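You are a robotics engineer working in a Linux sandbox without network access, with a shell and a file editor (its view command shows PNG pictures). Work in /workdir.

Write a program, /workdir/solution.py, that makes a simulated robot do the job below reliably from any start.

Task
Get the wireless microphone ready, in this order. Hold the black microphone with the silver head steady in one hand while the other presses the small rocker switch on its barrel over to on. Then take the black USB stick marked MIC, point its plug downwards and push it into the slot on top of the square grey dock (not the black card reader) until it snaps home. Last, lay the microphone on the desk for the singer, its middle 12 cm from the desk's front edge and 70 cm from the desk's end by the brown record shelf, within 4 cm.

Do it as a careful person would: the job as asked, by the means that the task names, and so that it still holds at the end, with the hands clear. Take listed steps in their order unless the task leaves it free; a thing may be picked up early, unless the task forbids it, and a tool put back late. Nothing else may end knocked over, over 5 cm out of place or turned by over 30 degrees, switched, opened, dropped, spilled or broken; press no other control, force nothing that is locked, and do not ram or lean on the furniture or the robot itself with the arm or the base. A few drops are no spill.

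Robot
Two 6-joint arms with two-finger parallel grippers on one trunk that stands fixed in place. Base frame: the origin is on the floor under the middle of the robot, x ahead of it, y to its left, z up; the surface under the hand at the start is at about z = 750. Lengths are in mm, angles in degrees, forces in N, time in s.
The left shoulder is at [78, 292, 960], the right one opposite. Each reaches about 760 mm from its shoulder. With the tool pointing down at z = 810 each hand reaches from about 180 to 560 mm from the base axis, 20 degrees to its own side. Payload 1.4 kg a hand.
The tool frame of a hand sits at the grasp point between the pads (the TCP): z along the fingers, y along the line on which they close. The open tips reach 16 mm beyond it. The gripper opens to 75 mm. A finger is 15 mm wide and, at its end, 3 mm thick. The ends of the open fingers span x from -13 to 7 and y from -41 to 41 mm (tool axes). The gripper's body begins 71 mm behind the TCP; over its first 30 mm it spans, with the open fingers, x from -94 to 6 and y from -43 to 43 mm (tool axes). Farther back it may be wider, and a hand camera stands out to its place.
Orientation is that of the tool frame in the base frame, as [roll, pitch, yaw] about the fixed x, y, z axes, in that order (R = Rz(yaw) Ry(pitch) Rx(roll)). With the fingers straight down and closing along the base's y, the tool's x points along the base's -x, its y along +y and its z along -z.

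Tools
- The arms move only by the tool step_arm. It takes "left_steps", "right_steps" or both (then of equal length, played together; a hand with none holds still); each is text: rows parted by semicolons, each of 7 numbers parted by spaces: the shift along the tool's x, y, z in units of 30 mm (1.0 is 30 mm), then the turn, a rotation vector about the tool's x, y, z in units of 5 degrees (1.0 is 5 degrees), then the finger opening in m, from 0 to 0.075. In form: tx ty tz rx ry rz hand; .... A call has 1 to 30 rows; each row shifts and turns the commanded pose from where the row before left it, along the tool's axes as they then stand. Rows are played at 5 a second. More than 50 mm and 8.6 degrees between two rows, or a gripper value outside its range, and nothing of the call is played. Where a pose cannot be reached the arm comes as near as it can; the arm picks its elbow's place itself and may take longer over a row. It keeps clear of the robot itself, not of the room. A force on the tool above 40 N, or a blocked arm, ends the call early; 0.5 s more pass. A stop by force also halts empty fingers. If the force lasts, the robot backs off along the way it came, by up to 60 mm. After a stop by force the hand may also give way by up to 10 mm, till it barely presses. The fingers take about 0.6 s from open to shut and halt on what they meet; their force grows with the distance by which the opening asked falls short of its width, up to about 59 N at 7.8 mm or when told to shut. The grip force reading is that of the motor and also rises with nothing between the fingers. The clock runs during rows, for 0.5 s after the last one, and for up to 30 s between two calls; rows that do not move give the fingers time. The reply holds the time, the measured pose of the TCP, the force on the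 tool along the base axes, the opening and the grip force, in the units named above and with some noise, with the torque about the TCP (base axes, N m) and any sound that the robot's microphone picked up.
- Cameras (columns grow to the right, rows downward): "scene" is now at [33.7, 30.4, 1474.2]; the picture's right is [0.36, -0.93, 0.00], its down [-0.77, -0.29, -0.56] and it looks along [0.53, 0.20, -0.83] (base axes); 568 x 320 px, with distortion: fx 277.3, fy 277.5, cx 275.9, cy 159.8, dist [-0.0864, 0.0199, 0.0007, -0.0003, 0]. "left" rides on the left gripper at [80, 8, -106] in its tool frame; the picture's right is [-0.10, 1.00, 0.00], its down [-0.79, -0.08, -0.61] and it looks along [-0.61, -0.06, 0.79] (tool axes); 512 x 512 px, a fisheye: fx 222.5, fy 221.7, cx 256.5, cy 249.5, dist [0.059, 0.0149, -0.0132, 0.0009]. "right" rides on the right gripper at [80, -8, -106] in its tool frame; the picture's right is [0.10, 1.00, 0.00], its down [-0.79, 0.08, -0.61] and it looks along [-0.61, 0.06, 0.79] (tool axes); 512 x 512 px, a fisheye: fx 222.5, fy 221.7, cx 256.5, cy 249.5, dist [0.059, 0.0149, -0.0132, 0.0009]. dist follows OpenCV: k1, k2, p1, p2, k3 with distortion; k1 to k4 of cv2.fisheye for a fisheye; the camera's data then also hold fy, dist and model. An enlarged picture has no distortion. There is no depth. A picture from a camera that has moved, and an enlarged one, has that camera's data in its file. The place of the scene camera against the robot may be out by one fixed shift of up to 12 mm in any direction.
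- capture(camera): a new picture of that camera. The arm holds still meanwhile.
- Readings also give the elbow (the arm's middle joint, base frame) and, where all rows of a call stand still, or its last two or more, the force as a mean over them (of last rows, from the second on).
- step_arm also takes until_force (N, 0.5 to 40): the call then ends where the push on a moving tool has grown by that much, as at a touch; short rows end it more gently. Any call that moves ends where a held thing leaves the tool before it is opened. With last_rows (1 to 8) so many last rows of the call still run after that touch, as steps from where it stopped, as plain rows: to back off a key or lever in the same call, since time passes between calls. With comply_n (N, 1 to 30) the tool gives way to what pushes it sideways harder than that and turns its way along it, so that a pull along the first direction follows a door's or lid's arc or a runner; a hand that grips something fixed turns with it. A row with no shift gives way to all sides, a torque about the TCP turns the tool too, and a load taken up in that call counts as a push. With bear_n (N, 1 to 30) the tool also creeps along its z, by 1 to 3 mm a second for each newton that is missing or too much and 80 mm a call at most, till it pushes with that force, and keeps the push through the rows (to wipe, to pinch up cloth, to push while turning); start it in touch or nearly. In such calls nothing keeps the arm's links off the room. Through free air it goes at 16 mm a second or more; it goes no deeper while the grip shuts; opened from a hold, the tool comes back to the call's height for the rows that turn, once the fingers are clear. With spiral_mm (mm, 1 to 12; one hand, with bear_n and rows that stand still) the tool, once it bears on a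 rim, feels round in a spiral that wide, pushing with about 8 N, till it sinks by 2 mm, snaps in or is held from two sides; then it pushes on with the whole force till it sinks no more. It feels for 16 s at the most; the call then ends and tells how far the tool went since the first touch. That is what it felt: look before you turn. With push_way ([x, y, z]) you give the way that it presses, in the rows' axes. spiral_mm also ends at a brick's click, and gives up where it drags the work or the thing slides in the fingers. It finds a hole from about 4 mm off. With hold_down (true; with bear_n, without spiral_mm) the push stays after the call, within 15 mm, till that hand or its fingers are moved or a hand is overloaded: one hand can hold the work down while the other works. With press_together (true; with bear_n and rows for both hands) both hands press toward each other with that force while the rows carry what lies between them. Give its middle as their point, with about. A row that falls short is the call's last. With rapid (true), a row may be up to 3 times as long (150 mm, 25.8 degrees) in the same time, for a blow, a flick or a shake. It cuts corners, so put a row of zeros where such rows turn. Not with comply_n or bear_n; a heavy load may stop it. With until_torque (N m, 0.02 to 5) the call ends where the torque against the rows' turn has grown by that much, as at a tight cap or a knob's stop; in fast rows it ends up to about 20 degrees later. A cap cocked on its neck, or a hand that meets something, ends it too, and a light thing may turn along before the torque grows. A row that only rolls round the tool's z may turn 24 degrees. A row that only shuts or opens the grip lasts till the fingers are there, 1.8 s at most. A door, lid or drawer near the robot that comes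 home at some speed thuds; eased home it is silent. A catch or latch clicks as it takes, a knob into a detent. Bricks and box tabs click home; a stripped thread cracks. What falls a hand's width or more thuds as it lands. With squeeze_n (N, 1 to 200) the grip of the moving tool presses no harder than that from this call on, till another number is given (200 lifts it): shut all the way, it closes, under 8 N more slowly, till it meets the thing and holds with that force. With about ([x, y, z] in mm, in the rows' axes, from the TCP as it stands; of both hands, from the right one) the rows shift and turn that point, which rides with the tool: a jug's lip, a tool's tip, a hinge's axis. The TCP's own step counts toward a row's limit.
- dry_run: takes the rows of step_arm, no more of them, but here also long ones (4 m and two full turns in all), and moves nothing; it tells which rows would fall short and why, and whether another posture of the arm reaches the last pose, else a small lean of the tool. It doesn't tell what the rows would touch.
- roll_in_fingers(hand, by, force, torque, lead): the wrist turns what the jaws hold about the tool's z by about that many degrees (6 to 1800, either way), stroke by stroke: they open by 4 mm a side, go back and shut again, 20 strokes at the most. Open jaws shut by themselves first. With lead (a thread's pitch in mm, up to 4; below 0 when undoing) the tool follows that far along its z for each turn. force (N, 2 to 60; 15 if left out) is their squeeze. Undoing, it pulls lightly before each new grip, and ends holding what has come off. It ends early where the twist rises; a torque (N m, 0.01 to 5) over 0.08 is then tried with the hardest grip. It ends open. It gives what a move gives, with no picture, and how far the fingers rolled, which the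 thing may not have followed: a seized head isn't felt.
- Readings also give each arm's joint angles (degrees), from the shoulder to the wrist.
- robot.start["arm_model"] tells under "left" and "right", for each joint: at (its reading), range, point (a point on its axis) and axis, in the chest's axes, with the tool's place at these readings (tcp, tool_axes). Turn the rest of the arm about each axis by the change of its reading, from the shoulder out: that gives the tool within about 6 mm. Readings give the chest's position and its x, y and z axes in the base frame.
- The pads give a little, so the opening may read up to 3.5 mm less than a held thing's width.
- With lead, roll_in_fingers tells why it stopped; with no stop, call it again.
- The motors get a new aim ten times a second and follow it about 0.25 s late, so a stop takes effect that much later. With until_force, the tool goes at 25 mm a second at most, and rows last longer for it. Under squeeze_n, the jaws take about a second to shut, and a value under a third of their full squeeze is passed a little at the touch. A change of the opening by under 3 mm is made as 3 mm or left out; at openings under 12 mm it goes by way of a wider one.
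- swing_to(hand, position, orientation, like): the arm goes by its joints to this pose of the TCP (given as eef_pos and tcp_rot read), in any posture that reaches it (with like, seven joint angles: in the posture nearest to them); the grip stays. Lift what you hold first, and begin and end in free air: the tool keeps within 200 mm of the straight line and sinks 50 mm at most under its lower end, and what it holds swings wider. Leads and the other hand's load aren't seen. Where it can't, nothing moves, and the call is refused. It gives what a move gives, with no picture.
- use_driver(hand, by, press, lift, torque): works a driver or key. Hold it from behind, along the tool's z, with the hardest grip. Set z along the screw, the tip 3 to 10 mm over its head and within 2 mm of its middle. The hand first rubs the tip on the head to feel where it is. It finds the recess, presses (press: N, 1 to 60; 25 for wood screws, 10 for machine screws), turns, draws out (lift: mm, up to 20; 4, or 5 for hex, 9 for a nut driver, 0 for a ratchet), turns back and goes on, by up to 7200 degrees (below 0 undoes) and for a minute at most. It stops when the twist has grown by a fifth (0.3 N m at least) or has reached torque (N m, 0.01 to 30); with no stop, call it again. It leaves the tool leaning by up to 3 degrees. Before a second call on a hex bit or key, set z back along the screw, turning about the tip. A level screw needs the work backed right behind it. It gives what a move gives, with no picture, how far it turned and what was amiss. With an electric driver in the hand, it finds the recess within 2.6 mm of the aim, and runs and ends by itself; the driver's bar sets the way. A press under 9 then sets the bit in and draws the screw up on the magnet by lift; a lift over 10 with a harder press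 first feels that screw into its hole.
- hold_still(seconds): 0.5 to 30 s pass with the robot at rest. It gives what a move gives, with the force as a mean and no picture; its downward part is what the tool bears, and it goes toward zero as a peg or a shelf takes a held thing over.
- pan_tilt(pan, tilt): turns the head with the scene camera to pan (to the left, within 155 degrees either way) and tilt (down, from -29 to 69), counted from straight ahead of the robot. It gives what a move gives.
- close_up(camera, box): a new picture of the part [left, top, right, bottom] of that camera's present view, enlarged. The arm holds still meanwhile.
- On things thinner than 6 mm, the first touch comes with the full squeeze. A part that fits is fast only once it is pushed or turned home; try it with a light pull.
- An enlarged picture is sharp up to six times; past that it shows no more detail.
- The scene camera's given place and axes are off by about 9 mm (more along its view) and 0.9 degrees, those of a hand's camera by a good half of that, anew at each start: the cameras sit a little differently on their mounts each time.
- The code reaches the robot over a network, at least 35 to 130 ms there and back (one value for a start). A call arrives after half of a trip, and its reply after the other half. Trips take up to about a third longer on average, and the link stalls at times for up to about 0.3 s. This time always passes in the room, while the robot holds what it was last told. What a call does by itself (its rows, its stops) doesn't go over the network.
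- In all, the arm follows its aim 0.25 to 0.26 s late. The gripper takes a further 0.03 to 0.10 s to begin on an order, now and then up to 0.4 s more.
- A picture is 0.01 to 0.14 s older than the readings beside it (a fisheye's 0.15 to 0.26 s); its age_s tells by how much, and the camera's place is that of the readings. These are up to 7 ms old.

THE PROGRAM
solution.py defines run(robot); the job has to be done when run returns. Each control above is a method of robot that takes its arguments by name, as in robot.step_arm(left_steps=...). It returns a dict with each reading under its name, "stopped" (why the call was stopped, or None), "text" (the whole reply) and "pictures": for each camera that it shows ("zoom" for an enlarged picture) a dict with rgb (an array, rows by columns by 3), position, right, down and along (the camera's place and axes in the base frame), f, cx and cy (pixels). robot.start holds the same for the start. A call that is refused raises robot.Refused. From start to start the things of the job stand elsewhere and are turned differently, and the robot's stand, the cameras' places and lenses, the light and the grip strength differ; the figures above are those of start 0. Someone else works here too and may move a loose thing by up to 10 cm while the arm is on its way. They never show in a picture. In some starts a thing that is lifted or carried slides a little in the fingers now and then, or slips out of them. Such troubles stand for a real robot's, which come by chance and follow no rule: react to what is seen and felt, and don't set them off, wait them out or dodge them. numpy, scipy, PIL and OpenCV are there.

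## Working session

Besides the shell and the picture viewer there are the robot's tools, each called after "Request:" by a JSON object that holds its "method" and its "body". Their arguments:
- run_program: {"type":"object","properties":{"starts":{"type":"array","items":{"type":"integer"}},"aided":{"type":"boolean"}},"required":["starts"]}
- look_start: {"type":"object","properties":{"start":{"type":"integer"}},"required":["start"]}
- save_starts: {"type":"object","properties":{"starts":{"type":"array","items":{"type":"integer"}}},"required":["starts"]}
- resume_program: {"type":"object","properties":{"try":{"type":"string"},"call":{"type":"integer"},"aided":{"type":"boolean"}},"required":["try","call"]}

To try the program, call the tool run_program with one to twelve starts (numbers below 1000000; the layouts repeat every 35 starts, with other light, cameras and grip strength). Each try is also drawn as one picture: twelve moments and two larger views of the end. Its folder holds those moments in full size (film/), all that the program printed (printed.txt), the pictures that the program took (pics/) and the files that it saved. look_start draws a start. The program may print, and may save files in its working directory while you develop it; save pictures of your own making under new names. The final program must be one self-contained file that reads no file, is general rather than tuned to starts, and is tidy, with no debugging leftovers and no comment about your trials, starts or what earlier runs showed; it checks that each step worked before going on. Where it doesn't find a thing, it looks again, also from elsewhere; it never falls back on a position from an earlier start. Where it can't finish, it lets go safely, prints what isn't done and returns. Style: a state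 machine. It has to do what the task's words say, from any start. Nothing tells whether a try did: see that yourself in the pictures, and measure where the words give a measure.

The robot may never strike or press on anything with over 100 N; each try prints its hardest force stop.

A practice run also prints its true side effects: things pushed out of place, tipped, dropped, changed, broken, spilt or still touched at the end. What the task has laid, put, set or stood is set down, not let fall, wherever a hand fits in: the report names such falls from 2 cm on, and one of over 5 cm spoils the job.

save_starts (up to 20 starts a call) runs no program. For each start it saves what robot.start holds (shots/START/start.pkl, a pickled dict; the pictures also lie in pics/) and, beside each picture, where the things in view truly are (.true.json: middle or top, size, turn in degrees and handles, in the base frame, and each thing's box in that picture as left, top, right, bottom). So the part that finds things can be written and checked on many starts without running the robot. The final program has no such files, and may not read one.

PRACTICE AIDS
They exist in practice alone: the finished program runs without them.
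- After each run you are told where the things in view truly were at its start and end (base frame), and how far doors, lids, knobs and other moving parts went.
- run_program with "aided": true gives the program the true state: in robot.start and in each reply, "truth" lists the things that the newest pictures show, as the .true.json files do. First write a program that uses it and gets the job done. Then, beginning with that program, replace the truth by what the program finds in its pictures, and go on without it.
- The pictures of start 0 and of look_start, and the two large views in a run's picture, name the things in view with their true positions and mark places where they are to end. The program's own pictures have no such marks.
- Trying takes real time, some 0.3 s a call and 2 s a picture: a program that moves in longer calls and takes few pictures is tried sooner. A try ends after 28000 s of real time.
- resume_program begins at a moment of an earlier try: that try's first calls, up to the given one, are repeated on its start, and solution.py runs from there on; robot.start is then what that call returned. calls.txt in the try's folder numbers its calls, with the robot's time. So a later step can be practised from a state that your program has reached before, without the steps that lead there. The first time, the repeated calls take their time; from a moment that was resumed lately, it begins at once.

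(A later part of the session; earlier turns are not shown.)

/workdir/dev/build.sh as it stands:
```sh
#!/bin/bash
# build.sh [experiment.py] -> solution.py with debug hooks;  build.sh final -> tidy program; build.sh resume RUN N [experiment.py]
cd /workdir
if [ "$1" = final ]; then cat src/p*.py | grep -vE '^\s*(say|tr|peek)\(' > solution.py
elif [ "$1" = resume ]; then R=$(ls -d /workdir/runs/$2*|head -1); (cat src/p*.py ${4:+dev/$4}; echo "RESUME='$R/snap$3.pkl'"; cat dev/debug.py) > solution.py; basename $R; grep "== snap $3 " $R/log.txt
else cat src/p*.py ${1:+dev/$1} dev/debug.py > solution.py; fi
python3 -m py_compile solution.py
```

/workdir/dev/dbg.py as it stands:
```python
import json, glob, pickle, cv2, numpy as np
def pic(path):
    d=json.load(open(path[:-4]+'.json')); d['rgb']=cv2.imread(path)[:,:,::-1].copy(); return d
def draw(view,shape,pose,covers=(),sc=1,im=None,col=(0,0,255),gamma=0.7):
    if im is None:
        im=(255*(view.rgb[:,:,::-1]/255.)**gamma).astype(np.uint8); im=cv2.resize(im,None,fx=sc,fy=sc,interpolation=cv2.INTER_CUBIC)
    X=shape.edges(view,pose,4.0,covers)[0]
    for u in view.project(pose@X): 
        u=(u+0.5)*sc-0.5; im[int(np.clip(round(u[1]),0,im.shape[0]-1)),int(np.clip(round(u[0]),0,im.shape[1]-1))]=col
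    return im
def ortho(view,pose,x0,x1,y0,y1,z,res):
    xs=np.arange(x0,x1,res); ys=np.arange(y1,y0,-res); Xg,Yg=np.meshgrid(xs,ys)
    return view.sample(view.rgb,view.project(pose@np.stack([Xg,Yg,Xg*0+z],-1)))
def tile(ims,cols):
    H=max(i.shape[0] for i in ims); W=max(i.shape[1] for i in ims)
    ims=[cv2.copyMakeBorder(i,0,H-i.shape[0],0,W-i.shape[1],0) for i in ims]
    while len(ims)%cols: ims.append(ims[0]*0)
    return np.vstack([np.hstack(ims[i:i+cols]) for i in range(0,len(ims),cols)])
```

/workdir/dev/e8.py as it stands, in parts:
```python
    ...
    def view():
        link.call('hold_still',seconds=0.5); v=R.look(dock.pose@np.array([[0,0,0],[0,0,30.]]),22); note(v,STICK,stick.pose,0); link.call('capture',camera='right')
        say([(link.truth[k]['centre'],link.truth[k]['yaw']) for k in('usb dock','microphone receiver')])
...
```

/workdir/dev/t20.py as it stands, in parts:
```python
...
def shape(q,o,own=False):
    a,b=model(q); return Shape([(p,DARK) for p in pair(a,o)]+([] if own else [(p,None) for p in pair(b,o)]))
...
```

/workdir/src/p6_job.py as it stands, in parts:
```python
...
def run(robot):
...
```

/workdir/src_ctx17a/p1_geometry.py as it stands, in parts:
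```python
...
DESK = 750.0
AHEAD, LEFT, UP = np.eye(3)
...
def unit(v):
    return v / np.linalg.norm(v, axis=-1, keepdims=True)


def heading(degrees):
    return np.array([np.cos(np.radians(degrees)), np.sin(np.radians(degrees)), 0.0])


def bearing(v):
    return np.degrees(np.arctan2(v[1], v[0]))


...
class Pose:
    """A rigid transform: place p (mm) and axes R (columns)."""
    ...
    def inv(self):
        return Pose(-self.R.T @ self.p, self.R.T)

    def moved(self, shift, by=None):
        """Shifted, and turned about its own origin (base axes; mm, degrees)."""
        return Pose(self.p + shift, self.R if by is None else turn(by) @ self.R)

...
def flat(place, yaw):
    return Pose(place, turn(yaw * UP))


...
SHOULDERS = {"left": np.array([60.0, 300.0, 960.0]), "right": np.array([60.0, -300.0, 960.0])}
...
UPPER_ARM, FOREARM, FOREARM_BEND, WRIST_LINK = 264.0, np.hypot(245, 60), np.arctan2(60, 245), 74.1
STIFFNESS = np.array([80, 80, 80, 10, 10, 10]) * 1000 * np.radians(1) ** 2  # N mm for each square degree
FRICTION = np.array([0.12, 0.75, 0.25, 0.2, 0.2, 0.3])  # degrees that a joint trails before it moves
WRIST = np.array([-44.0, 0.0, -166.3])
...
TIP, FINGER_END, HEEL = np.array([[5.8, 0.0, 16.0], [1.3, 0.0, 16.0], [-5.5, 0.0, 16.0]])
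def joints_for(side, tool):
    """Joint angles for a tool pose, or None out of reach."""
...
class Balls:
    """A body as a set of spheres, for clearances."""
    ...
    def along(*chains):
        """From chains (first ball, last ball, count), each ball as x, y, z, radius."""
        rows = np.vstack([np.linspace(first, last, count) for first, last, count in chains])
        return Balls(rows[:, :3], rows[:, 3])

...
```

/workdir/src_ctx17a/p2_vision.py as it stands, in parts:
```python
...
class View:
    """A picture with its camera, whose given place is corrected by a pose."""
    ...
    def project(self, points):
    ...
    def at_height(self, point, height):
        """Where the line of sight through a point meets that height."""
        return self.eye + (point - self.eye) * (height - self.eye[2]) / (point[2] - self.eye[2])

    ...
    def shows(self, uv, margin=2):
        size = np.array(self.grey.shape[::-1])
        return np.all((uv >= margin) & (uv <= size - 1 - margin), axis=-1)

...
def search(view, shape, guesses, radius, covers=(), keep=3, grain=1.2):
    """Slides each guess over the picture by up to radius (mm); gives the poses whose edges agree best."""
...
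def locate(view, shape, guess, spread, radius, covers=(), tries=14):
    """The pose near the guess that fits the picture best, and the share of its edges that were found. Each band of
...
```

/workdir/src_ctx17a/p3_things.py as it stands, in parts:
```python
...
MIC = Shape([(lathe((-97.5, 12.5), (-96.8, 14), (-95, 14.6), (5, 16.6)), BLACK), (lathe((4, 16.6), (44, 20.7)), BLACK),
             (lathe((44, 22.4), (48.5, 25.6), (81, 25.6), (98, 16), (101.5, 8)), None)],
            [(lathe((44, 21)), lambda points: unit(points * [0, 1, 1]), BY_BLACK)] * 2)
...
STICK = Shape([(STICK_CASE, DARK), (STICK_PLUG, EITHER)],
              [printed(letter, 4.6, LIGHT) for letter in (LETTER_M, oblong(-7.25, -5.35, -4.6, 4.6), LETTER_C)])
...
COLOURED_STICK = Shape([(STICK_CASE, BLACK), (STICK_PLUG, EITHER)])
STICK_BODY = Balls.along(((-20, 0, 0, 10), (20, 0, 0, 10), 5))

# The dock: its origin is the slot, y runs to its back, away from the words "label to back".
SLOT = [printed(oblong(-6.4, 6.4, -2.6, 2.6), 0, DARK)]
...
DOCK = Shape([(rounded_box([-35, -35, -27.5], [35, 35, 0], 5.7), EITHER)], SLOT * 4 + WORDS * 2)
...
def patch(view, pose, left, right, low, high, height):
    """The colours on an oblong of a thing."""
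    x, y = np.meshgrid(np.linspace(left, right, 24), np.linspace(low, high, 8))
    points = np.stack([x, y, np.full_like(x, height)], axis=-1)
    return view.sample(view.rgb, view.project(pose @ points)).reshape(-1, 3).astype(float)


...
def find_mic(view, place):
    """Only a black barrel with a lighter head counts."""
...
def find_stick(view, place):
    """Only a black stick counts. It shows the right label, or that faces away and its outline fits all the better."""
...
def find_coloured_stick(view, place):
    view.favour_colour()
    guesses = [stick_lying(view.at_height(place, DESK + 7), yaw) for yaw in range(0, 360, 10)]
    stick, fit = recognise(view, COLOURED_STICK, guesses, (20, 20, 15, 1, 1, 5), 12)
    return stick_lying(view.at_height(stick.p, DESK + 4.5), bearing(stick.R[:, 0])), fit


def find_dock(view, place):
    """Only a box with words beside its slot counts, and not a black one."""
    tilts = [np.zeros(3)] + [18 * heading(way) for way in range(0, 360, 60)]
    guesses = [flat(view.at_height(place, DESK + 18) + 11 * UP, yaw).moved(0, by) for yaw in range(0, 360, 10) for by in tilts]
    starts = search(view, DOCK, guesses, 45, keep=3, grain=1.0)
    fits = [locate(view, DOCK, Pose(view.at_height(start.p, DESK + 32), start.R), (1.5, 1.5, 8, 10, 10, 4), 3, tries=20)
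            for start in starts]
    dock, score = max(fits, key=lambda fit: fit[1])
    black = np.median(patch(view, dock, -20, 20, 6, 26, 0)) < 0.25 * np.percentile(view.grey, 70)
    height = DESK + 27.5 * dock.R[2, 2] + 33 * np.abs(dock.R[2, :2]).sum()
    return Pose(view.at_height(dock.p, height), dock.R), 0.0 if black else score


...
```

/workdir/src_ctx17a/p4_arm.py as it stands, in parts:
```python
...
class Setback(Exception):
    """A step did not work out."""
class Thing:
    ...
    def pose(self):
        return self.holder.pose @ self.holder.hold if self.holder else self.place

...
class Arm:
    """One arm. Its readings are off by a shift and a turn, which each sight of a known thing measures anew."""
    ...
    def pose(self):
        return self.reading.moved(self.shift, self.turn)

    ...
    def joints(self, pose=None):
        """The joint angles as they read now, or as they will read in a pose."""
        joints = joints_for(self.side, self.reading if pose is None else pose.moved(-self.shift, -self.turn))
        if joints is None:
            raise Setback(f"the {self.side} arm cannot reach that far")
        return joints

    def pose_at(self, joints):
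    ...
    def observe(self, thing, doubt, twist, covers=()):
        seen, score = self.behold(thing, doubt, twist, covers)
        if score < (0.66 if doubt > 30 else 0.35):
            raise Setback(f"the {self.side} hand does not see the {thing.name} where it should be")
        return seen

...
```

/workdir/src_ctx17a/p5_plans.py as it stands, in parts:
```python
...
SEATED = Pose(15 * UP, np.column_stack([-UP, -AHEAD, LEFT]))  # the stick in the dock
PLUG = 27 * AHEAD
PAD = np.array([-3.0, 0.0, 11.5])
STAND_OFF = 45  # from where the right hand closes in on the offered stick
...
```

```bash
cd /workdir; R=runs/102_start218; grep -nE '^(==|!!|# (insertion|corners|upright|find (dock|MIC)))' $R/log.txt | cut -c1-170 | sed -n 1,125p
```

```text
1:== snap 0 clear_hands call 0 t 0.0
8:== snap 1 survey call 4 t 9.0
13:# find dock [ 646. -130.  750.] 0.97 (array([ 626.2, -127.2,  782.2]), 175, 1)
14:# find MIC stick [457. -52. 750.] 0.92 (array([454.9, -53.4, 754.5]), -45, 0)
19:== snap 2 gauge_cameras call 13 t 11.4
30:== snap 3 take_mic call 21 t 40.2
46:== snap 4 offer_mic call 34 t 63.3
55:== snap 5 press_switch call 42 t 77.5
78:== snap 6 return_mic call 63 t 99.3
94:== snap 7 survey call 75 t 129.4
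98:# find dock [ 626.2 -127.2  782.2] 0.97 (array([ 626.1, -127.2,  782.3]), 175, 1)
99:# find MIC stick [454.9 -53.4 754.5] 0.93 (array([454.8, -53.3, 754.5]), -45, 0)
101:== snap 8 take_stick call 81 t 131.7
102:# insertion 16.425690262021334 -90 40 room -190.0
131:== snap 9 survey call 105 t 183.8
135:# find dock [ 626.1 -127.2  782.3] 0.97 (array([ 626.2, -127.2,  782.2]), 175, 1)
136:# find MIC stick [400.  -48.9 754.5] 0.94 (array([392.2, -55.5, 754.5]), 60, 0)
138:== snap 10 take_stick call 111 t 186.1
139:# insertion 16.26903622587118 -90 40 room 14.077853202466608
153:== snap 11 hand_over call 123 t 212.3
179:== snap 12 aim_stick call 150 t 252.1
191:== snap 13 enter_slot call 163 t 274.9
192:# corners [-1 -1  0] drift (array([0., 0., 0.]), array([0., 0., 0.]))
208:== snap 14 straighten call 177 t 289.4
209:!! straighten: the right arm cannot reach that far
210:== snap 15 recover call 177 t 289.4
213:== snap 16 survey call 178 t 296.9
215:# find dock [ 630.3 -129.5  781.5] 0.86 (array([ 642.3, -104.2,  784.1]), -126, -8)
216:== snap 17 aim_stick call 182 t 299.2
228:== snap 18 enter_slot call 194 t 322.8
229:# corners [-1 -1  0] drift (array([16.1, 23. ,  1.9]), array([ 6.5,  7.1, 59.8]))
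275:== snap 19 withdraw_plug call 224 t 361.6
284:== snap 20 aim_stick call 231 t 372.9
295:== snap 21 enter_slot call 242 t 394.4
296:# corners [-1 -1  0] drift (array([26.5, 25.2,  1.2]), array([ 7.3,  7.5, 59. ]))
310:!! enter_slot: the right arm cannot reach that far
311:== snap 22 recover call 254 t 407.4
325:== snap 23 survey call 265 t 438.6
329:# find dock [ 666.1 -103.7  786.4] 0.85 (array([667.5, -99.7, 783.4]), -132, -8)
330:# find MIC stick [390.4 -54.  750.5] 0.83 (array([403.7, -40.8, 759.5]), -48, -90)
332:== snap 24 take_stick call 271 t 440.8
333:# insertion 2.493249630099111 -90 55 room 16.53963620631737
351:== snap 25 aim_stick call 287 t 471.8
361:== snap 26 enter_slot call 298 t 492.0
362:# corners [-1 -1  0] drift (array([41.3, 27.5,  1.2]), array([ 6.3,  8.1, 53.8]))
408:== snap 27 withdraw_plug call 328 t 529.0
413:== snap 28 aim_stick call 332 t 534.8
425:== snap 29 enter_slot call 344 t 557.9
426:# corners [-1 -1  0] drift (array([49.4, 28.6,  1.5]), array([ 6.7,  7.9, 50.1]))
470:== snap 30 withdraw_plug call 373 t 593.6
476:== snap 31 enter_slot call 378 t 600.5
477:# corners [-1 -1  0] drift (array([60.2, 32.7,  1. ]), array([ 7.1,  7.8, 48.9]))
492:== snap 32 withdraw_plug call 390 t 614.3
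496:!! withdraw_plug: the plug does not go into the slot
497:== snap 33 recover call 393 t 619.7
502:== snap 34 survey call 396 t 629.5
504:# find dock [689.7 -92.6 783.5] 0.85 (array([693.4, -88.8, 783.5]), -138, -8)
505:== snap 35 aim_stick call 400 t 631.7
512:!! aim_stick: the right hand does not see the dock where it should be
513:== snap 36 recover call 406 t 646.9
526:== snap 37 survey call 416 t 673.3
530:# find dock [693.4 -88.8 783.5] 0.82 (array([693.5, -88.7, 783.3]), -138, -8)
531:# find MIC stick [401.8 -42.8 754.6] 0.86 (array([410.2, -61. , 759.5]), -27, 90)
533:== snap 38 take_stick call 422 t 675.5
534:# insertion -8.230838569295072 -90 50 room -190.0
561:== snap 39 survey call 444 t 724.4
565:# find dock [693.5 -88.7 783.3] 0.83 (array([693.6, -88.7, 783.4]), -138, -8)
566:# find MIC stick [401.  -47.8 759.5] 0.86 (array([399.2, -55.5, 759.5]), 60, 90)
568:== snap 40 take_stick call 450 t 726.6
569:# insertion -8.230838569295072 -90 50 room 12.440379635468657
582:== snap 41 hand_over call 461 t 752.1
614:== snap 42 aim_stick call 494 t 798.3
623:!! aim_stick: the right hand does not see the dock where it should be
624:== snap 43 recover call 502 t 815.2
629:== snap 44 survey call 505 t 826.2
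631:# find dock [693.6 -88.7 783.4] 0.82 (array([693.5, -88.7, 783.4]), -138, -8)
632:== snap 45 aim_stick call 509 t 828.4
642:!! aim_stick: the right hand does not see the dock where it should be
643:== snap 46 recover call 518 t 847.1
656:== snap 47 survey call 528 t 873.1
660:# find dock [693.5 -88.7 783.4] 0.83 (array([693.5, -88.9, 783.2]), -138, -8)
661:# find MIC stick [400.7 -55.6 750.6] 0.82 (array([413.2, -69.1, 759.5]), -60, -90)
663:== snap 48 take_stick call 534 t 875.3
664:# insertion -15.439666108372943 -90 55 room 16.53963620631737
681:== snap 49 aim_stick call 549 t 904.5
692:!! aim_stick: the right hand does not see the dock where it should be
693:== snap 50 recover call 559 t 922.8
697:== snap 51 survey call 561 t 932.3
699:# find dock [693.5 -88.9 783.2] 0.82 (array([693.4, -88.8, 783.6]), -137, -8)
700:== snap 52 aim_stick call 565 t 934.5
711:!! aim_stick: the right hand does not see the dock where it should be
712:== snap 53 recover call 575 t 953.8
726:== snap 54 survey call 586 t 980.7
730:# find dock [693.4 -88.8 783.6] 0.85 (array([692. , -89.3, 784.3]), -137, -9)
731:# find MIC stick [413.3 -69.7 753.8] 0.8 (array([425.8, -85.2, 759.5]), -48, -90)
732:# find MIC stick [430. -82. 750.] 0.8 (array([425.9, -85.1, 759.5]), -48, -90)
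733:# find MIC stick [646.   5. 750.] 0.59 (array([637.9,   1.8, 754.5]), 102, 180)
734:# find MIC stick [550. 152. 750.] 0.0 None
735:# find MIC stick [ 640. -307.  750.] 0.0 None
736:# find MIC stick [ 613. -148.  750.] 0.56 (array([ 589.1, -158. ,  754.5]), 83, 180)
737:# find MIC stick [ 664. -202.  750.] 0.0 None
738:# find MIC stick [631.  32. 750.] 0.57 (array([635.1,  13.4, 754.5]), 118, 180)
739:# find MIC stick [ 592. -187.  750.] 0.58 (array([ 582.8, -185. ,  759.5]), -99, -90)
741:== snap 55 take_stick call 600 t 982.9
742:# insertion -4.064646933984249 -90 55 room 16.53963620631737
760:== snap 56 aim_stick call 616 t 1028.1
774:== snap 57 enter_slot call 631 t 1052.8
775:# corners [-1 -1  0] drift (array([65.8, 37.9,  2.1]), array([ 7.7,  7.1, 48.9]))
815:== snap 58 withdraw_plug call 658 t 1086.2
816:!! withdraw_plug: the right arm cannot reach that far
817:== snap 59 recover call 658 t 1086.2
818:!! recover: the right arm cannot reach that far
819:== snap 60 recover call 658 t 1086.2
820:!! recover: the right arm cannot reach that far
821:== snap 61 let_go call 658 t 1086.2
827:== snap 62 survey call 662 t 1099.6
831:# find dock [701.2 -85.3 782.5] 0.85 (array([702.6, -84.2, 783.9]), -138, -8)
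832:# find MIC stick [425.8 -85.2 759.5] 0.0 None
833:# find MIC stick [646.   5. 750.] 0.73 (array([652.1,   3.5, 754.5]), -164, 0)
834:# find MIC stick [550. 152. 750.] 0.0 None
835:# find MIC stick [ 640. -307.  750.] 0.0 None
836:# find MIC stick [ 616. -145.  750.] 0.0 None
837:# find MIC stick [ 670. -193.  750.] 0.0 None
838:# find MIC stick [ 598. -184.  750.] 0.66 (array([ 587.9, -180. ,  759.5]), 85, 90)
839:# find MIC stick [694. -73. 750.] 0.53 (array([711.3, -57. , 754.5]), 40, 180)
```

View /workdir/runs/102_start218/film.png

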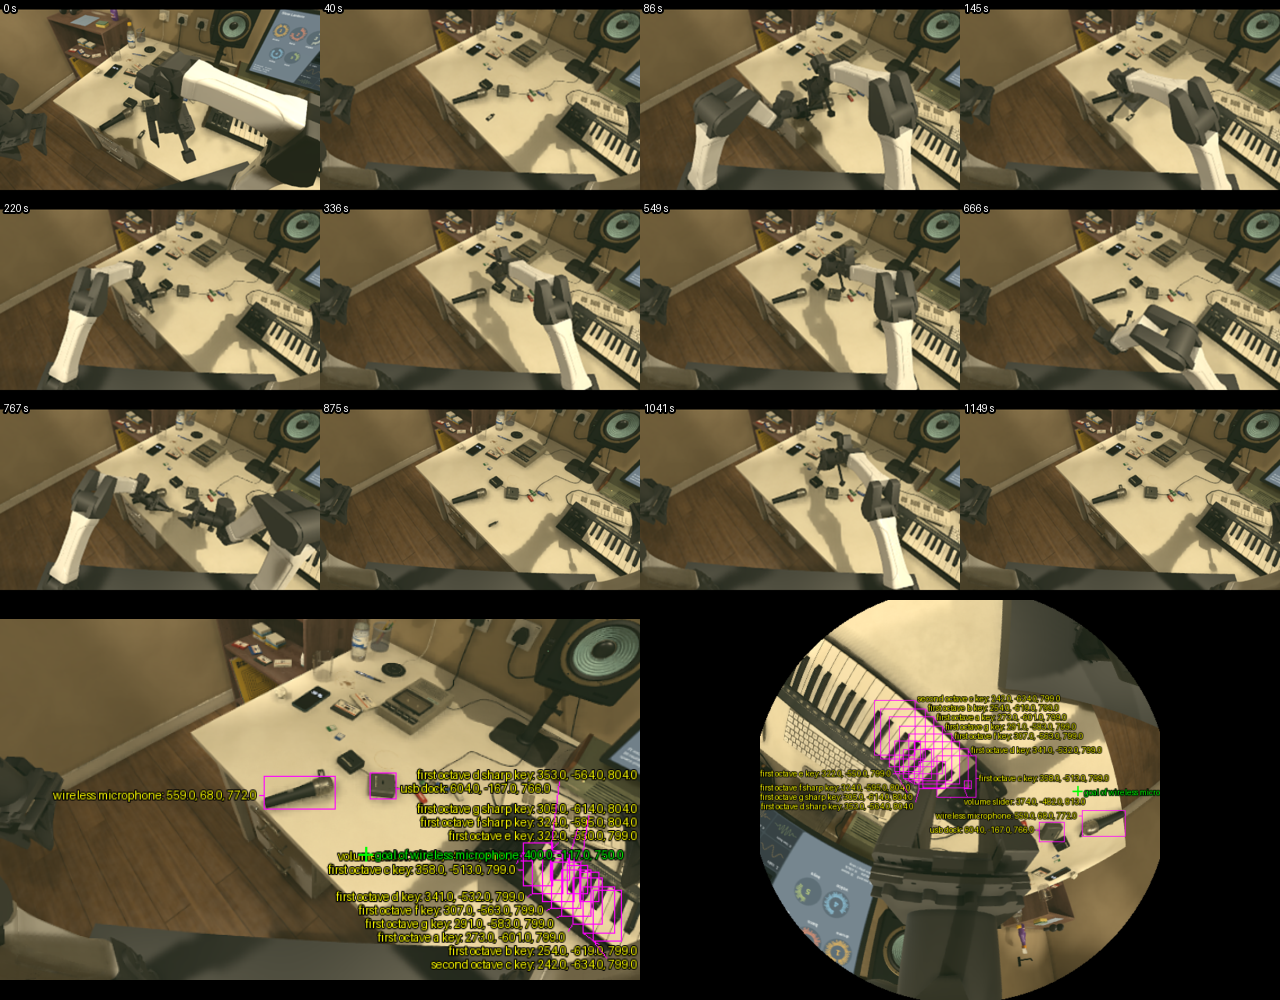

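```bash
cd /workdir && R=runs/102_start218; sed -n 179,232p $R/log.txt | cut -c1-230; ls $R/pics | grep -E '^(1[6-9]|2[0-3])[0-9]_.*png' | tr '\n' ' '; cat dev/sheet.py
```

```text
== snap 12 aim_stick call 150 t 252.1
# travel right -10 11 [17, 39]
151 258.4 r n26  [325.1, -250.9, 841.3] [-179.5, 4.6, -166.2] F[-3.5, -0.4, -0.3] o8.0/55.2 
   fit 29 stick 0.98 [ 1.7  0.  -1. ] [-0.4  2.7  0. ]
# travel right -3 4 [37, 52]
154 265.3 r n25  [594.6, -120.8, 884.0] [-179.0, 55.1, -179.3] F[-4.6, -1.8, 0.4] o8.0/54.7 
155 266.4 r n3  [594.6, -120.7, 884.1] [-179.0, 55.1, -179.3] F[-4.9, -2.4, 0.3] o8.0/55.3 
156 267.6 r n3  [598.5, -117.3, 888.5] [180.0, 56.4, 180.0] F[-2.6, -1.8, 0.5] o8.0/55.2 
   fit 30 dock 0.97 [-19.2  -3.7  -8.9] [-1.4  7.5 -1. ]
159 272.1 r n7  [596.8, -118.5, 851.7] [-176.8, 49.1, -178.6] F[-5.6, -2.9, 0.4] o8.0/55.2 
   fit 31 dock 0.93 [-2.   0.  -0.6] [ 0.3 -0.5  0.1]
   fit 32 stick 0.97 [-0.1  0.2 -0.4] [0.1 0.8 0.1]
== snap 13 enter_slot call 163 t 274.9
# corners [-1 -1  0] drift (array([0., 0., 0.]), array([0., 0., 0.]))
164 277.0 r n6  [605.3, -110.6, 836.3] [-160.8, 34.7, -169.3] F[-4.9, -3.9, 0.4] o8.0/55.0 
   fit 33 stick 0.99 [ 0.3 -0.   0.3] [ 0.  -0.3  0.2]
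   fit 34 dock 0.91 [-3.2  3.1 -0.1] [1.  1.2 0.5]
# seen [-1.5  4.3  8.7]
169 281.6 r n4  [603.8, -110.2, 835.0] [-161.8, 33.4, -170.1] F[-7.1, -4.3, -1.0] o8.0/55.1 
   fit 35 dock 0.89 [ 0.  -1.9  0.3] [0.3 0.3 0. ]
# seen [1.5 1.7 7.3]
172 285.1 r n6  [604.5, -110.3, 828.2] [-161.9, 33.2, -169.8] F[-4.2, -1.3, 1.8] o8.0/54.1 
# plug [1.9 1.6 0.4] [ 14.2 -13.5   0. ] [12.7 -7.4  0.6]
   fit 36 dock 0.89 [ 2.4 -0.8 -1.4] [-0.1  2.7  0.1]
# seen [4.1 1.1 2. ]
175 288.3 r n5  [613.0, -108.9, 825.8] [-162.0, 29.9, -170.3] F[-5.9, -2.3, 0.7] o8.0/55.2 
# plug [-1.1 -0.6 -1.2] [ 14.3 -14.2  -0.5] [12.7 -7.4  0.6]
   fit 37 dock 0.88 [1.7 0.4 0.4] [-0.1  2.3  0.2]
# seen [ 0.4 -0.2 -1.4]
== snap 14 straighten call 177 t 289.4
!! straighten: the right arm cannot reach that far
== snap 15 recover call 177 t 289.4
# travel right 0 7 [-4, 37]
178 296.9 r n30  [288.8, -336.5, 842.8] [-179.2, 11.7, 174.5] F[2.9, 0.9, 0.9] o8.0/55.1 
== snap 16 survey call 178 t 296.9
179 298.0 r n1 {'pan': 3, 'tilt': 54} [288.8, -336.5, 842.8] [-179.2, 11.7, 174.5] F[4.0, 0.9, -0.6] o8.0/54.9 
# find dock [ 630.3 -129.5  781.5] 0.86 (array([ 642.3, -104.2,  784.1]), -126, -8)
== snap 17 aim_stick call 182 t 299.2
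# travel right 0 10 [29, 38]
183 305.2 r n11  [329.4, -257.1, 834.2] [179.8, -0.6, -171.2] F[-3.4, -0.5, 0.1] o8.0/54.8 
   fit 38 stick 0.99 [-0.6 -0.2 -0.2] [ 0.1 -0.   0.1]
# travel right 0 4 [37, 52]
186 312.7 r n27  [643.8, -133.2, 883.2] [169.3, 47.0, -134.1] F[2.7, 0.6, 0.6] o8.0/54.6 
   fit 39 dock 0.69 [  5.8  27.6 -26.7] [-4.8 -8.7  0.3]
189 317.9 r n11  [626.1, -89.4, 830.1] [-177.3, 48.4, -123.6] F[7.6, 1.1, -0.8] o8.0/55.2 
190 319.1 r n3  [626.1, -88.6, 830.0] [-176.7, 48.4, -122.6] F[1.6, 0.6, -1.8] o8.0/54.8 
   fit 40 dock 0.60 [ 9.4 -9.7  1.8] [-1.6 -0.2 -0.4]
   fit 41 dock 0.62 [10.1 -9.4  2.3] [ 2.7 -2.1  0.1]
   fit 42 stick 0.90 [0.3 0.7 0.2] [ 1.2 -0.7 -0. ]
== snap 18 enter_slot call 194 t 322.8
# corners [-1 -1  0] drift (array([16.1, 23. ,  1.9]), array([ 6.5,  7.1, 59.8]))
195 324.9 r n6  [634.2, -81.3, 825.6] [-159.3, 31.1, -114.1] F[-6.7, -3.4, 0.9] o8.0/54.6 
196 326.1 r n3  [634.1, -81.2, 825.4] [-159.2, 30.9, -114.4] F[-3.0, -1.4, 1.6] o8.0/55.5 
   fit 43 stick 0.94 [ 0.4 -0.1 -0.6] [-0.1  0.   0.1]
161_zoom.png 163_zoom.png 168_zoom.png 170_zoom.png 173_zoom.png 175_zoom.png 184_zoom.png 190_zoom.png 193_zoom.png 195_zoom.png 198_zoom.png 201_zoom.png 204_zoom.png 207_zoom.png 210_zoom.png 215_scene.png 216_zoom.png 219_zoom.png 222_zoom.png 227_zoom.png 229_zoom.png 233_zoom.png 235_zoom.png 238_zoom.png import sys,glob,cv2,numpy as np
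from dbg import tile
run=sorted(glob.glob(f'/workdir/runs/{sys.argv[1]}*'))[0]; cols=int(sys.argv[2]); sc=float(sys.argv[3])
fs=[f'{run}/fit{int(k):02d}.png' for k in sys.argv[4:]] or sorted(glob.glob(run+'/fit*.png'))
cv2.imwrite('/workdir/dev/v.png',tile([cv2.resize(cv2.imread(f),None,fx=sc,fy=sc,interpolation=cv2.INTER_AREA) for f in fs],cols))
```

```bash
cd /workdir && R=runs/102_start218; python3 - <<'EOF'
import cv2, numpy as np
R='/workdir/runs/102_start218/'
ims=[R+'pics/216_zoom.png',R+'fit37.png',R+'fit39.png',R+'fit41.png',R+'fit44.png',R+'fit46.png']
out=[]
for f in ims:
    im=cv2.imread(f); im=cv2.resize(im,(400,400)) if im.shape[0]==im.shape[1] else cv2.resize(im,None,fx=400/im.shape[0],fy=400/im.shape[0])
    c=(im.shape[1]-400)//2; out.append(im[:,c:c+400])
cv2.imwrite('/workdir/dev/v.png',np.vstack([np.hstack(out[:3]),np.hstack(out[3:])]))
EOF
```

```text
(no output)
```

View /workdir/dev/v.png

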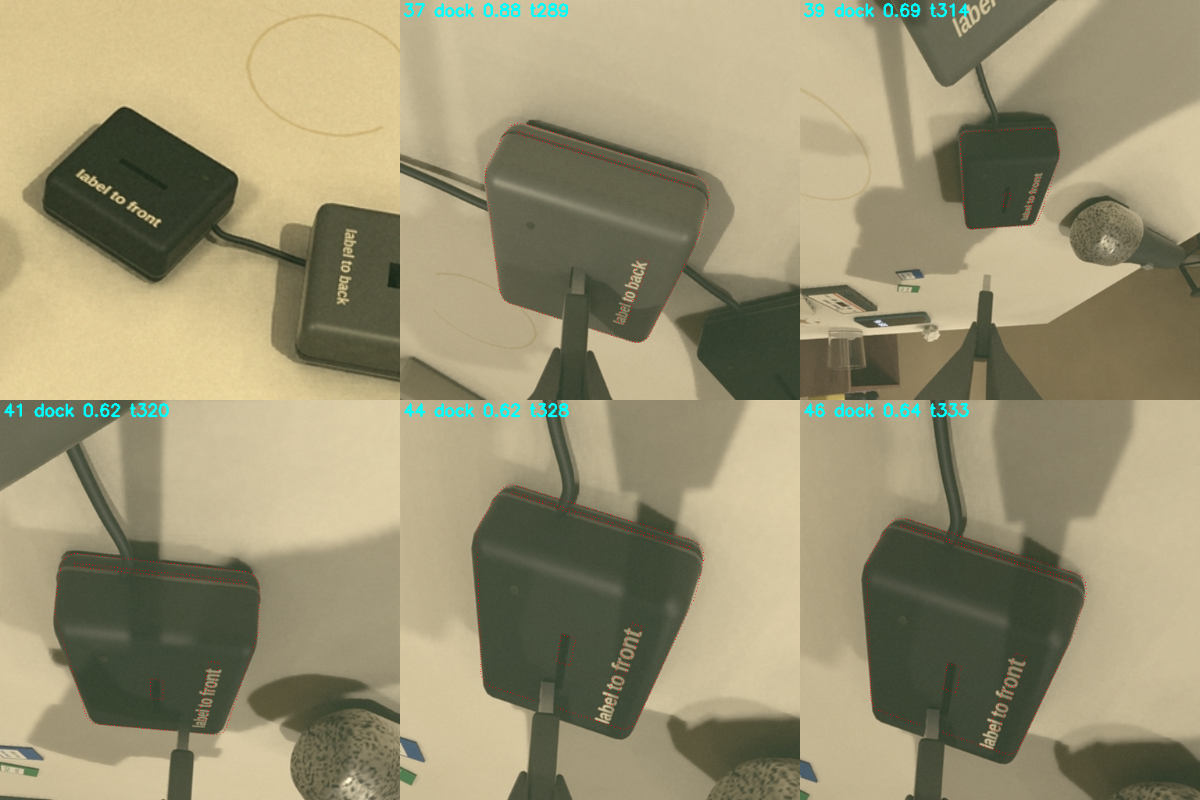

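```bash
cd /workdir
cat > dev/t103.py <<'EOF'
"""Dock and reader tone in the first dock close-up of each run."""
import sys,glob,json,re,os,pickle
import numpy as np,cv2
from multiprocessing import Pool
exec(''.join(open(f).read() for f in sorted(glob.glob('/workdir/src/p[1-3]*.py'))))
def load(png):
    d=json.load(open(png[:-4]+'.json')); d={k:(np.array(v) if isinstance(v,list) else v) for k,v in d.items()}
    d['rgb']=cv2.imread(png)[:,:,::-1].copy(); return d
def fit(view,place):
    tilts = [np.zeros(3)] + [18 * heading(way) for way in range(0, 360, 60)]
    guesses = [flat(view.at_height(place, DESK + 18) + 11 * UP, yaw).moved(0, by) for yaw in range(0, 360, 10) for by in tilts]
    starts = search(view, DOCK, guesses, 45, keep=3, grain=1.0)
    fits = [locate(view, DOCK, Pose(view.at_height(start.p, DESK + 32), start.R), (1.5, 1.5, 8, 10, 10, 4), 3, tries=20) for start in starts]
    return max(fits, key=lambda fit: fit[1])
def one(R):
    try: log=open(R+'/log.txt').read()
    except: return
    m=re.search(r'# find microphone .*?array\(\[(.*?)\]',log); d=re.search(r'# find dock \[(.*?)\] 0.[789]',log)
    if not(m and d): return
    mic=np.array(m[1].split(','),float); place=np.array(d[1].split(),float)
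    zs=[z for z in sorted(glob.glob(R+'/pics/*_zoom.png'))][:4]
    views=[(z,View(load(z))) for z in zs]
    z,v=min(views,key=lambda zv:np.linalg.norm(zv[1].project(place)-np.array(zv[1].grey.shape[::-1])/2))
    out=dict(R=R,z=z)
    dock,s=fit(v,place); out['dock']=(dock.p,dock.R,s)
    rp=mic+(100,-87,0); rp[2]=750; rp=v.at_height(rp+18*UP,750)
    if v.shows(v.project(rp),40):
        r,s=fit(v,rp); out['reader']=(r.p,r.R,s)
    return out
if __name__=='__main__':
    runs=[R for R in sorted(glob.glob('/workdir/runs/09[5-9]_*')+glob.glob('/workdir/runs/10[12]_*')) if os.path.isdir(R+'/pics')]
    res=[r for r in Pool(2).map(one,runs) if r]
    pickle.dump(res,open('/workdir/dev/boxes.pkl','wb')); print(len(res),sum('reader' in r for r in res))
EOF
export OMP_NUM_THREADS=1 OPENBLAS_NUM_THREADS=1; time python3 dev/t103.py
grep -h -A3 -E '^== snap .* aim_stick' runs/09[5-9]*/log.txt runs/10[12]*/log.txt >/dev/null
python3 - <<'EOF'
import glob,pickle,numpy as np
S={}
for R in sorted(glob.glob('/workdir/runs/09[3-9]_*')+glob.glob('/workdir/runs/10[12]_*')):
    if 'start218' in R or '/101_' in R: continue
    try: F=pickle.load(open(R+'/fits.pkl','rb'))
    except Exception: continue
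    for f in F:
        if f['name']=='dock': S.setdefault(f['radius'],[]).append(f['score'])
for r,s in sorted(S.items()): print(r,len(s),np.round(np.percentile(s,[0,2,5,25,50]),2))
EOF
```

```text
52 41
8 318 [0.68 0.74 0.76 0.83 0.87]
12 122 [0.61 0.71 0.8  0.86 0.9 ]
15 10 [0.79 0.79 0.8  0.83 0.87]
24 2 [0.62 0.63 0.63 0.67 0.73]
50 49 [0.87 0.89 0.9  0.94 0.95]
real	2m0.208s
user	3m53.541s
sys	0m2.942s
```

```bash
cd /workdir && cat > dev/t104.py <<'EOF'
import pickle
exec(open('/workdir/dev/t103.py').read().split("if __name__")[0])
res=pickle.load(open('/workdir/dev/boxes.pkl','rb'))
rows={'dock':[],'reader':[]}
for r in res:
    v=View(load(r['z']))
    for k in rows:
        if k in r:
            p=Pose(*r[k][:2]); s=r[k][2]
            top=np.median(patch(v,p,-20,20,6,26,0)); slot=np.percentile(patch(v,p,-5,5,-1.8,1.8,0).mean(1),50); desk=np.percentile(v.grey,70)
            top2=np.median(patch(v,p,-20,20,6,26,0).mean(1))
            ends=np.median(np.r_[patch(v,p,8.5,11.5,-0.8,0.8,0).mean(1),patch(v,p,-11.5,-8.5,-0.8,0.8,0).mean(1)])
            rows[k].append((s,top/desk,(top2-slot)/(desk-slot),top2/slot,top2-slot))
for k,a in rows.items():
    a=np.array(a); print(k,len(a)); print(np.round(np.percentile(a,[0,5,25,50,75,95,100],axis=0),3).T)
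EOF
export OMP_NUM_THREADS=1; python3 dev/t104.py
```

```text
dock 52
[[ 0.899  0.912  0.953  0.97   0.981  0.986  0.993]
 [ 0.384  0.392  0.403  0.409  0.413  0.432  0.519]
 [ 0.208  0.212  0.228  0.236  0.251  0.276  0.373]
 [ 1.798  1.826  1.94   2.047  2.243  2.527  2.948]
 [24.833 25.733 30.    34.333 37.    44.142 63.   ]]
reader 41
[[ 0.59   0.669  0.745  0.769  0.793  0.82   0.827]
 [ 0.222  0.226  0.231  0.238  0.243  0.252  0.26 ]
 [ 0.064  0.073  0.078  0.081  0.085  0.093  0.096]
 [ 1.273  1.329  1.37   1.402  1.438  1.554  1.571]
 [ 8.     9.    10.333 11.667 13.167 14.667 15.333]]
```

```bash
cd /workdir && python3 - <<'EOF'
import glob,pickle,numpy as np
S={}
for R in sorted(glob.glob('/workdir/runs/0[7-9]*_*')+glob.glob('/workdir/runs/102_*')):
    if 'start218' in R: continue
    try: F=pickle.load(open(R+'/fits.pkl','rb'))
    except Exception: continue
    for f in F:
        if f['radius'] and f['radius']>=50: S.setdefault(f['name'],[]).append((round(f['score'],2),R[14:]))
for r,s in sorted(S.items()): print(r,len(s),sorted(s)[:5])
EOF
python3 - <<'EOF'
def sub(p,old,new):
    p='/workdir/src/'+p; s=open(p).read(); assert s.count(old)==1,(p,old); open(p,'w').write(s.replace(old,new))
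sub('p3_things.py','''    """Only a box with words beside its slot counts, and not a black one."""''','''    """Only a box with words beside its slot counts, and only if its top is well lighter than that: the card reader's is not."""''')
sub('p3_things.py','''    black = np.median(patch(view, dock, -20, 20, 6, 26, 0)) < 0.25 * np.percentile(view.grey, 70)
''','''    top, slot = (np.median(patch(view, dock, *part, 0).mean(axis=1)) for part in ((-20, 20, 6, 26), (-5, 5, -1.8, 1.8)))
    black = top - slot < 0.15 * (np.percentile(view.grey, 70) - slot)
''')
sub('p4_arm.py','''        """The joint angles as they read now, or as they will read in a pose."""
        joints = joints_for(self.side, self.reading if pose is None else pose.moved(-self.shift, -self.turn))
        if joints is None:
            raise Setback(f"the {self.side} arm cannot reach that far")
        return joints
''','''        """The joint angles as they read now, or as they will read in a pose. If that would stretch the arm straight, it is
        tipped about the plug or the fingertips, which brings the wrist nearer."""
        tool = self.reading if pose is None else pose.moved(-self.shift, -self.turn)
        pivot = Pose(tool @ (self.hold @ PLUG if self.thing and self.thing.shape is STICK else TIP))
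        axis = unit(np.cross(tool @ WRIST - pivot.p, SHOULDERS[self.side] - pivot.p))
        for angle in np.arange(0, 10, 0.25):
            joints = joints_for(self.side, pivot.moved(0, angle * axis) @ pivot.inv() @ tool)
            if joints is not None and joints[2] > LEAST_ELBOW:
                return joints
        raise Setback(f"the {self.side} arm cannot reach that far")
''')
sub('p1_geometry.py','''STIFFNESS = ''','''LEAST_ELBOW = 22  # with less bend the arm is all but straight
STIFFNESS = ''')
sub('p5_plans.py','''PLUG = 27 * AHEAD
''','')
sub('p3_things.py','''STICK_BODY = Balls.along(((-20, 0, 0, 10), (20, 0, 0, 10), 5))
''','''STICK_BODY = Balls.along(((-20, 0, 0, 10), (20, 0, 0, 10), 5))
PLUG = 27 * AHEAD
''')
EOF
grep -n "joints_for(" src/*.py; export OMP_NUM_THREADS=1
cat > dev/t105.py <<'EOF'
exec(open('/workdir/dev/t103.py').read().split("if __name__")[0])
for z,place in (('216',(630.3,-129.5,781.5)),):
    v=View(load(f'/workdir/runs/102_start218/pics/{z}_zoom.png')); p,s=find_dock(v,np.array(place)); print(z,p.p,s)
EOF
python3 dev/t105.py
```

```text
dock 51 [(0.87, '099_start188'), (0.88, '081_start129'), (0.89, '102_start215'), (0.9, '096_start186'), (0.91, '096_start186')]
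mic 167 [(0.76, '102_start210'), (0.78, '096_start187'), (0.79, '095_start175'), (0.8, '099_start185'), (0.82, '099_start191')]
other 8 [(0.85, '096_start212'), (0.87, '097_start247'), (0.9, '096_start247'), (0.91, '099_start247'), (0.92, '098_start212')]
stick 73 [(0.66, '095_start212'), (0.67, '095_start212'), (0.67, '095_start212'), (0.71, '095_start176'), (0.74, '086_start142')]
src/p1_geometry.py:87:def joints_for(side, tool):
src/p1_geometry.py:122:        joints = joints_for(side, tool)
src/p4_arm.py:128:            joints = joints_for(self.side, pivot.moved(0, angle * axis) @ pivot.inv() @ tool)
src/p6_job.py:291:        holding, touching = joints_for("left", left.aim), joints_for("right", right.aim)
216 [ 642.26336015 -104.18456557  784.10612836] 0.0
```

```bash
cd /workdir && python3 - <<'EOF'
def sub(p,old,new):
    p='/workdir/src/'+p; s=open(p).read(); assert s.count(old)==1,(p,old); open(p,'w').write(s.replace(old,new))
sub('p4_arm.py','''        if score < (0.66 if doubt > 30 else 0.35):
''','''        if score < (0.35 if doubt <= 30 else 0.76 if thing.shape is DOCK else 0.66):
''')
EOF
dev/build.sh resume 102_start218 14; sed -n 175,178p runs/102_start218/calls.txt
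```

```text
102_start218
== snap 14 straighten call 177 t 289.4
175 288.3 s step_arm
176 289.4 s hold_still
177 289.5 s close_up
178 296.9 s step_arm
```

Request:
{"method": "resume_program", "body": {"try": "102_start218", "call": 177}}

```text
start 218: the program ran to its end; ended at 364 s after 44 calls; force stops 0; side effects: none; picture: runs/103_start218/film.png
truly, at the start (base frame, mm): wireless microphone middle [557.0, 66.0, 772.0], turned -135.0 degrees; usb dock middle [612.0, -121.0, 767.0], turned 176.0 degrees; desk front top [173.0, -385.0, 750.0], turned -135.0 degrees; microphone receiver middle [445.0, -49.0, 754.0], turned -135.0 degrees; pitch wheel middle [417.0, -438.0, 790.0], turned to -0.0 degrees (shut -40.0, open 40.0); volume slider middle [374.0, -482.0, 813.0], slid to 22.0 (shut 0.0, open 44.0); modulation wheel middle [397.0, -460.0, 790.0], turned to -0.0 degrees (shut 0.0, open 80.0)
truly, at the end (base frame, mm): wireless microphone middle [397.0, -118.0, 772.0], turned -134.0 degrees; microphone switch middle [391.0, -95.0, 787.0], turned to 10.0 degrees (shut -10.0, open 10.0); usb dock middle [611.0, -120.0, 767.0], turned 175.0 degrees; desk front top [173.0, -385.0, 750.0], turned -135.0 degrees; first octave f key middle [307.0, -563.0, 799.0], turned to -0.0 degrees (shut 0.0, open 3.0); first octave g key middle [291.0, -583.0, 799.0], turned to -0.0 degrees (shut 0.0, open 3.0); first octave e key middle [322.0, -550.0, 799.0], turned to -0.0 degrees (shut 0.0, open 3.0); first octave a key middle [273.0, -601.0, 799.0], turned to -0.0 degrees (shut 0.0, open 3.0); first octave d key middle [341.0, -532.0, 799.0], turned to -0.0 degrees (shut 0.0, open 3.0); first octave b key middle [254.0,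 -619.0, 799.0], turned to -0.0 degrees (shut 0.0, open 3.0); volume slider middle [374.0, -482.0, 813.0], slid to 22.0 (shut 0.0, open 44.0); first octave f sharp key middle [324.0, -595.0, 804.0], turned to -0.0 degrees (shut 0.0, open 3.0); first octave g sharp key middle [305.0, -614.0, 804.0], turned to -0.0 degrees (shut 0.0, open 3.0); first octave c key middle [358.0, -513.0, 799.0], turned to -0.0 degrees (shut 0.0, open 3.0); first octave d sharp key middle [353.0, -564.0, 804.0], turned to -0.0 degrees (shut 0.0, open 3.0); second octave c key middle [242.0, -634.0, 799.0], turned to -0.0 degrees (shut 0.0, open 3.0)
truly, parts that move: pitch wheel turns from -40 (shut) to 40 (open) degrees: -0 at the start, -0 to -0 on the way, -0 at the end; volume slider slides from 0 (shut) to 44 (open) mm: 22 at the start, 22 to 22 on the way, 22 at the end; modulation wheel turns from 0 (shut) to 80 (open) degrees: -0 at the start, -0 to -0 on the way, -0 at the end; first octave f key turns from 0 (shut) to 3 (open) degrees: -0 at the start, -0 to -0 on the way, -0 at the end; first octave g key turns from 0 (shut) to 3 (open) degrees: -0 at the start, -0 to -0 on the way, -0 at the end; first octave e key turns from 0 (shut) to 3 (open) degrees: -0 at the start, -0 to -0 on the way, -0 at the end; first octave a key turns from 0 (shut) to 3 (open) degrees: -0 at the start, -0 to -0 on the way, -0 at the end; first octave d key turns from 0 (shut) to 3 (open) degrees: -0 at the start, -0 to -0 on the way, -0 at the end
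done: switch the microphone on
done: plug the MIC stick into the dock
done: lay the microphone at the singer's place
```

```bash
cd /workdir; cat > dev/t106.py <<'EOF'
exec(open('/workdir/dev/t103.py').read().split("def one")[0])
def one(R):
    try: log=open(R+'/log.txt').read().split('== snap 2 ')[0]
    except: return
    ev=re.findall(r'# (find microphone|find dock|find MIC stick|coloured \w+ stick) \[(.*?)\]',log)
    zs=sorted(glob.glob(R+'/pics/*_zoom.png'))[:len(ev)]
    out=[]
    for (name,place),z in zip(ev,zs):
        v=View(load(z)); place=np.array(place.split(),float)
        if name=='find microphone':
            mic,s=find_mic(v,place)
            barrel, head = (np.percentile(patch(v, mic, *span, -8, 8, 0), share) for span, share in (((-90, 30), 80), ((58, 88), 50)))
            out.append(('mic',s,barrel/head,barrel/np.percentile(v.grey,70)))
        elif name=='find MIC stick':
            st,s=find_stick(v,place)
            if st is None: out.append(('stick-none',0,0,0)); continue
            top=patch(v,flat(st.p,bearing(st.R[:,0])),-24,12,-3,3,4.5).max(axis=1)
            out.append(('stick',s,np.percentile(top,15)/np.median(v.grey),np.ptp(np.percentile(top,[15,85]))/np.median(v.grey)))
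        elif name.startswith('col'):
            st,s=find_stick(v,place); c,_=find_coloured_stick(View(load(z)),place)
            top=patch(v,c,-24,12,-3,3,4.5).max(axis=1)
            out.append((name,s,np.percentile(top,15)/np.median(v.grey),np.ptp(np.percentile(top,[15,85]))/np.median(v.grey)))
    return out
if __name__=='__main__':
    runs=[R for R in sorted(glob.glob('/workdir/runs/09[69]_*')+glob.glob('/workdir/runs/10[12]_*')) if os.path.isdir(R+'/pics')]
    res=sum([r for r in Pool(2).map(one,runs) if r],[])
    for k in sorted({r[0] for r in res}):
        a=np.array([r[1:] for r in res if r[0]==k]); print(k,len(a)); print(np.round(np.percentile(a,[0,10,50,90,100],axis=0),2).T)
EOF
export OMP_NUM_THREADS=1 OPENBLAS_NUM_THREADS=1; time timeout 570 python3 dev/t106.py
```

```text
coloured blue stick 42
[[0.   0.   0.   0.   0.  ]
 [0.43 0.5  0.54 0.58 0.6 ]
 [0.35 0.36 0.44 0.52 0.71]]
coloured green stick 42
[[0.   0.   0.   0.   0.62]
 [0.33 0.5  0.57 0.59 0.61]
 [0.43 0.48 0.54 0.61 0.7 ]]
coloured red stick 42
[[0.   0.   0.   0.   0.  ]
 [0.7  0.75 0.85 0.89 0.93]
 [0.27 0.3  0.33 0.37 0.47]]
mic 44
[[0.41 0.86 0.92 0.95 0.95]
 [0.28 0.46 0.5  0.53 0.56]
 [0.31 0.33 0.34 0.35 0.37]]
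stick 42
[[0.87 0.89 0.91 0.94 0.95]
 [0.28 0.29 0.3  0.31 0.34]
 [0.77 0.81 0.87 0.92 1.01]]
stick-none 3
[[0. 0. 0. 0. 0.]
 [0. 0. 0. 0. 0.]
 [0. 0. 0. 0. 0.]]
real	3m33.101s
user	6m6.640s
sys	0m14.464s
```

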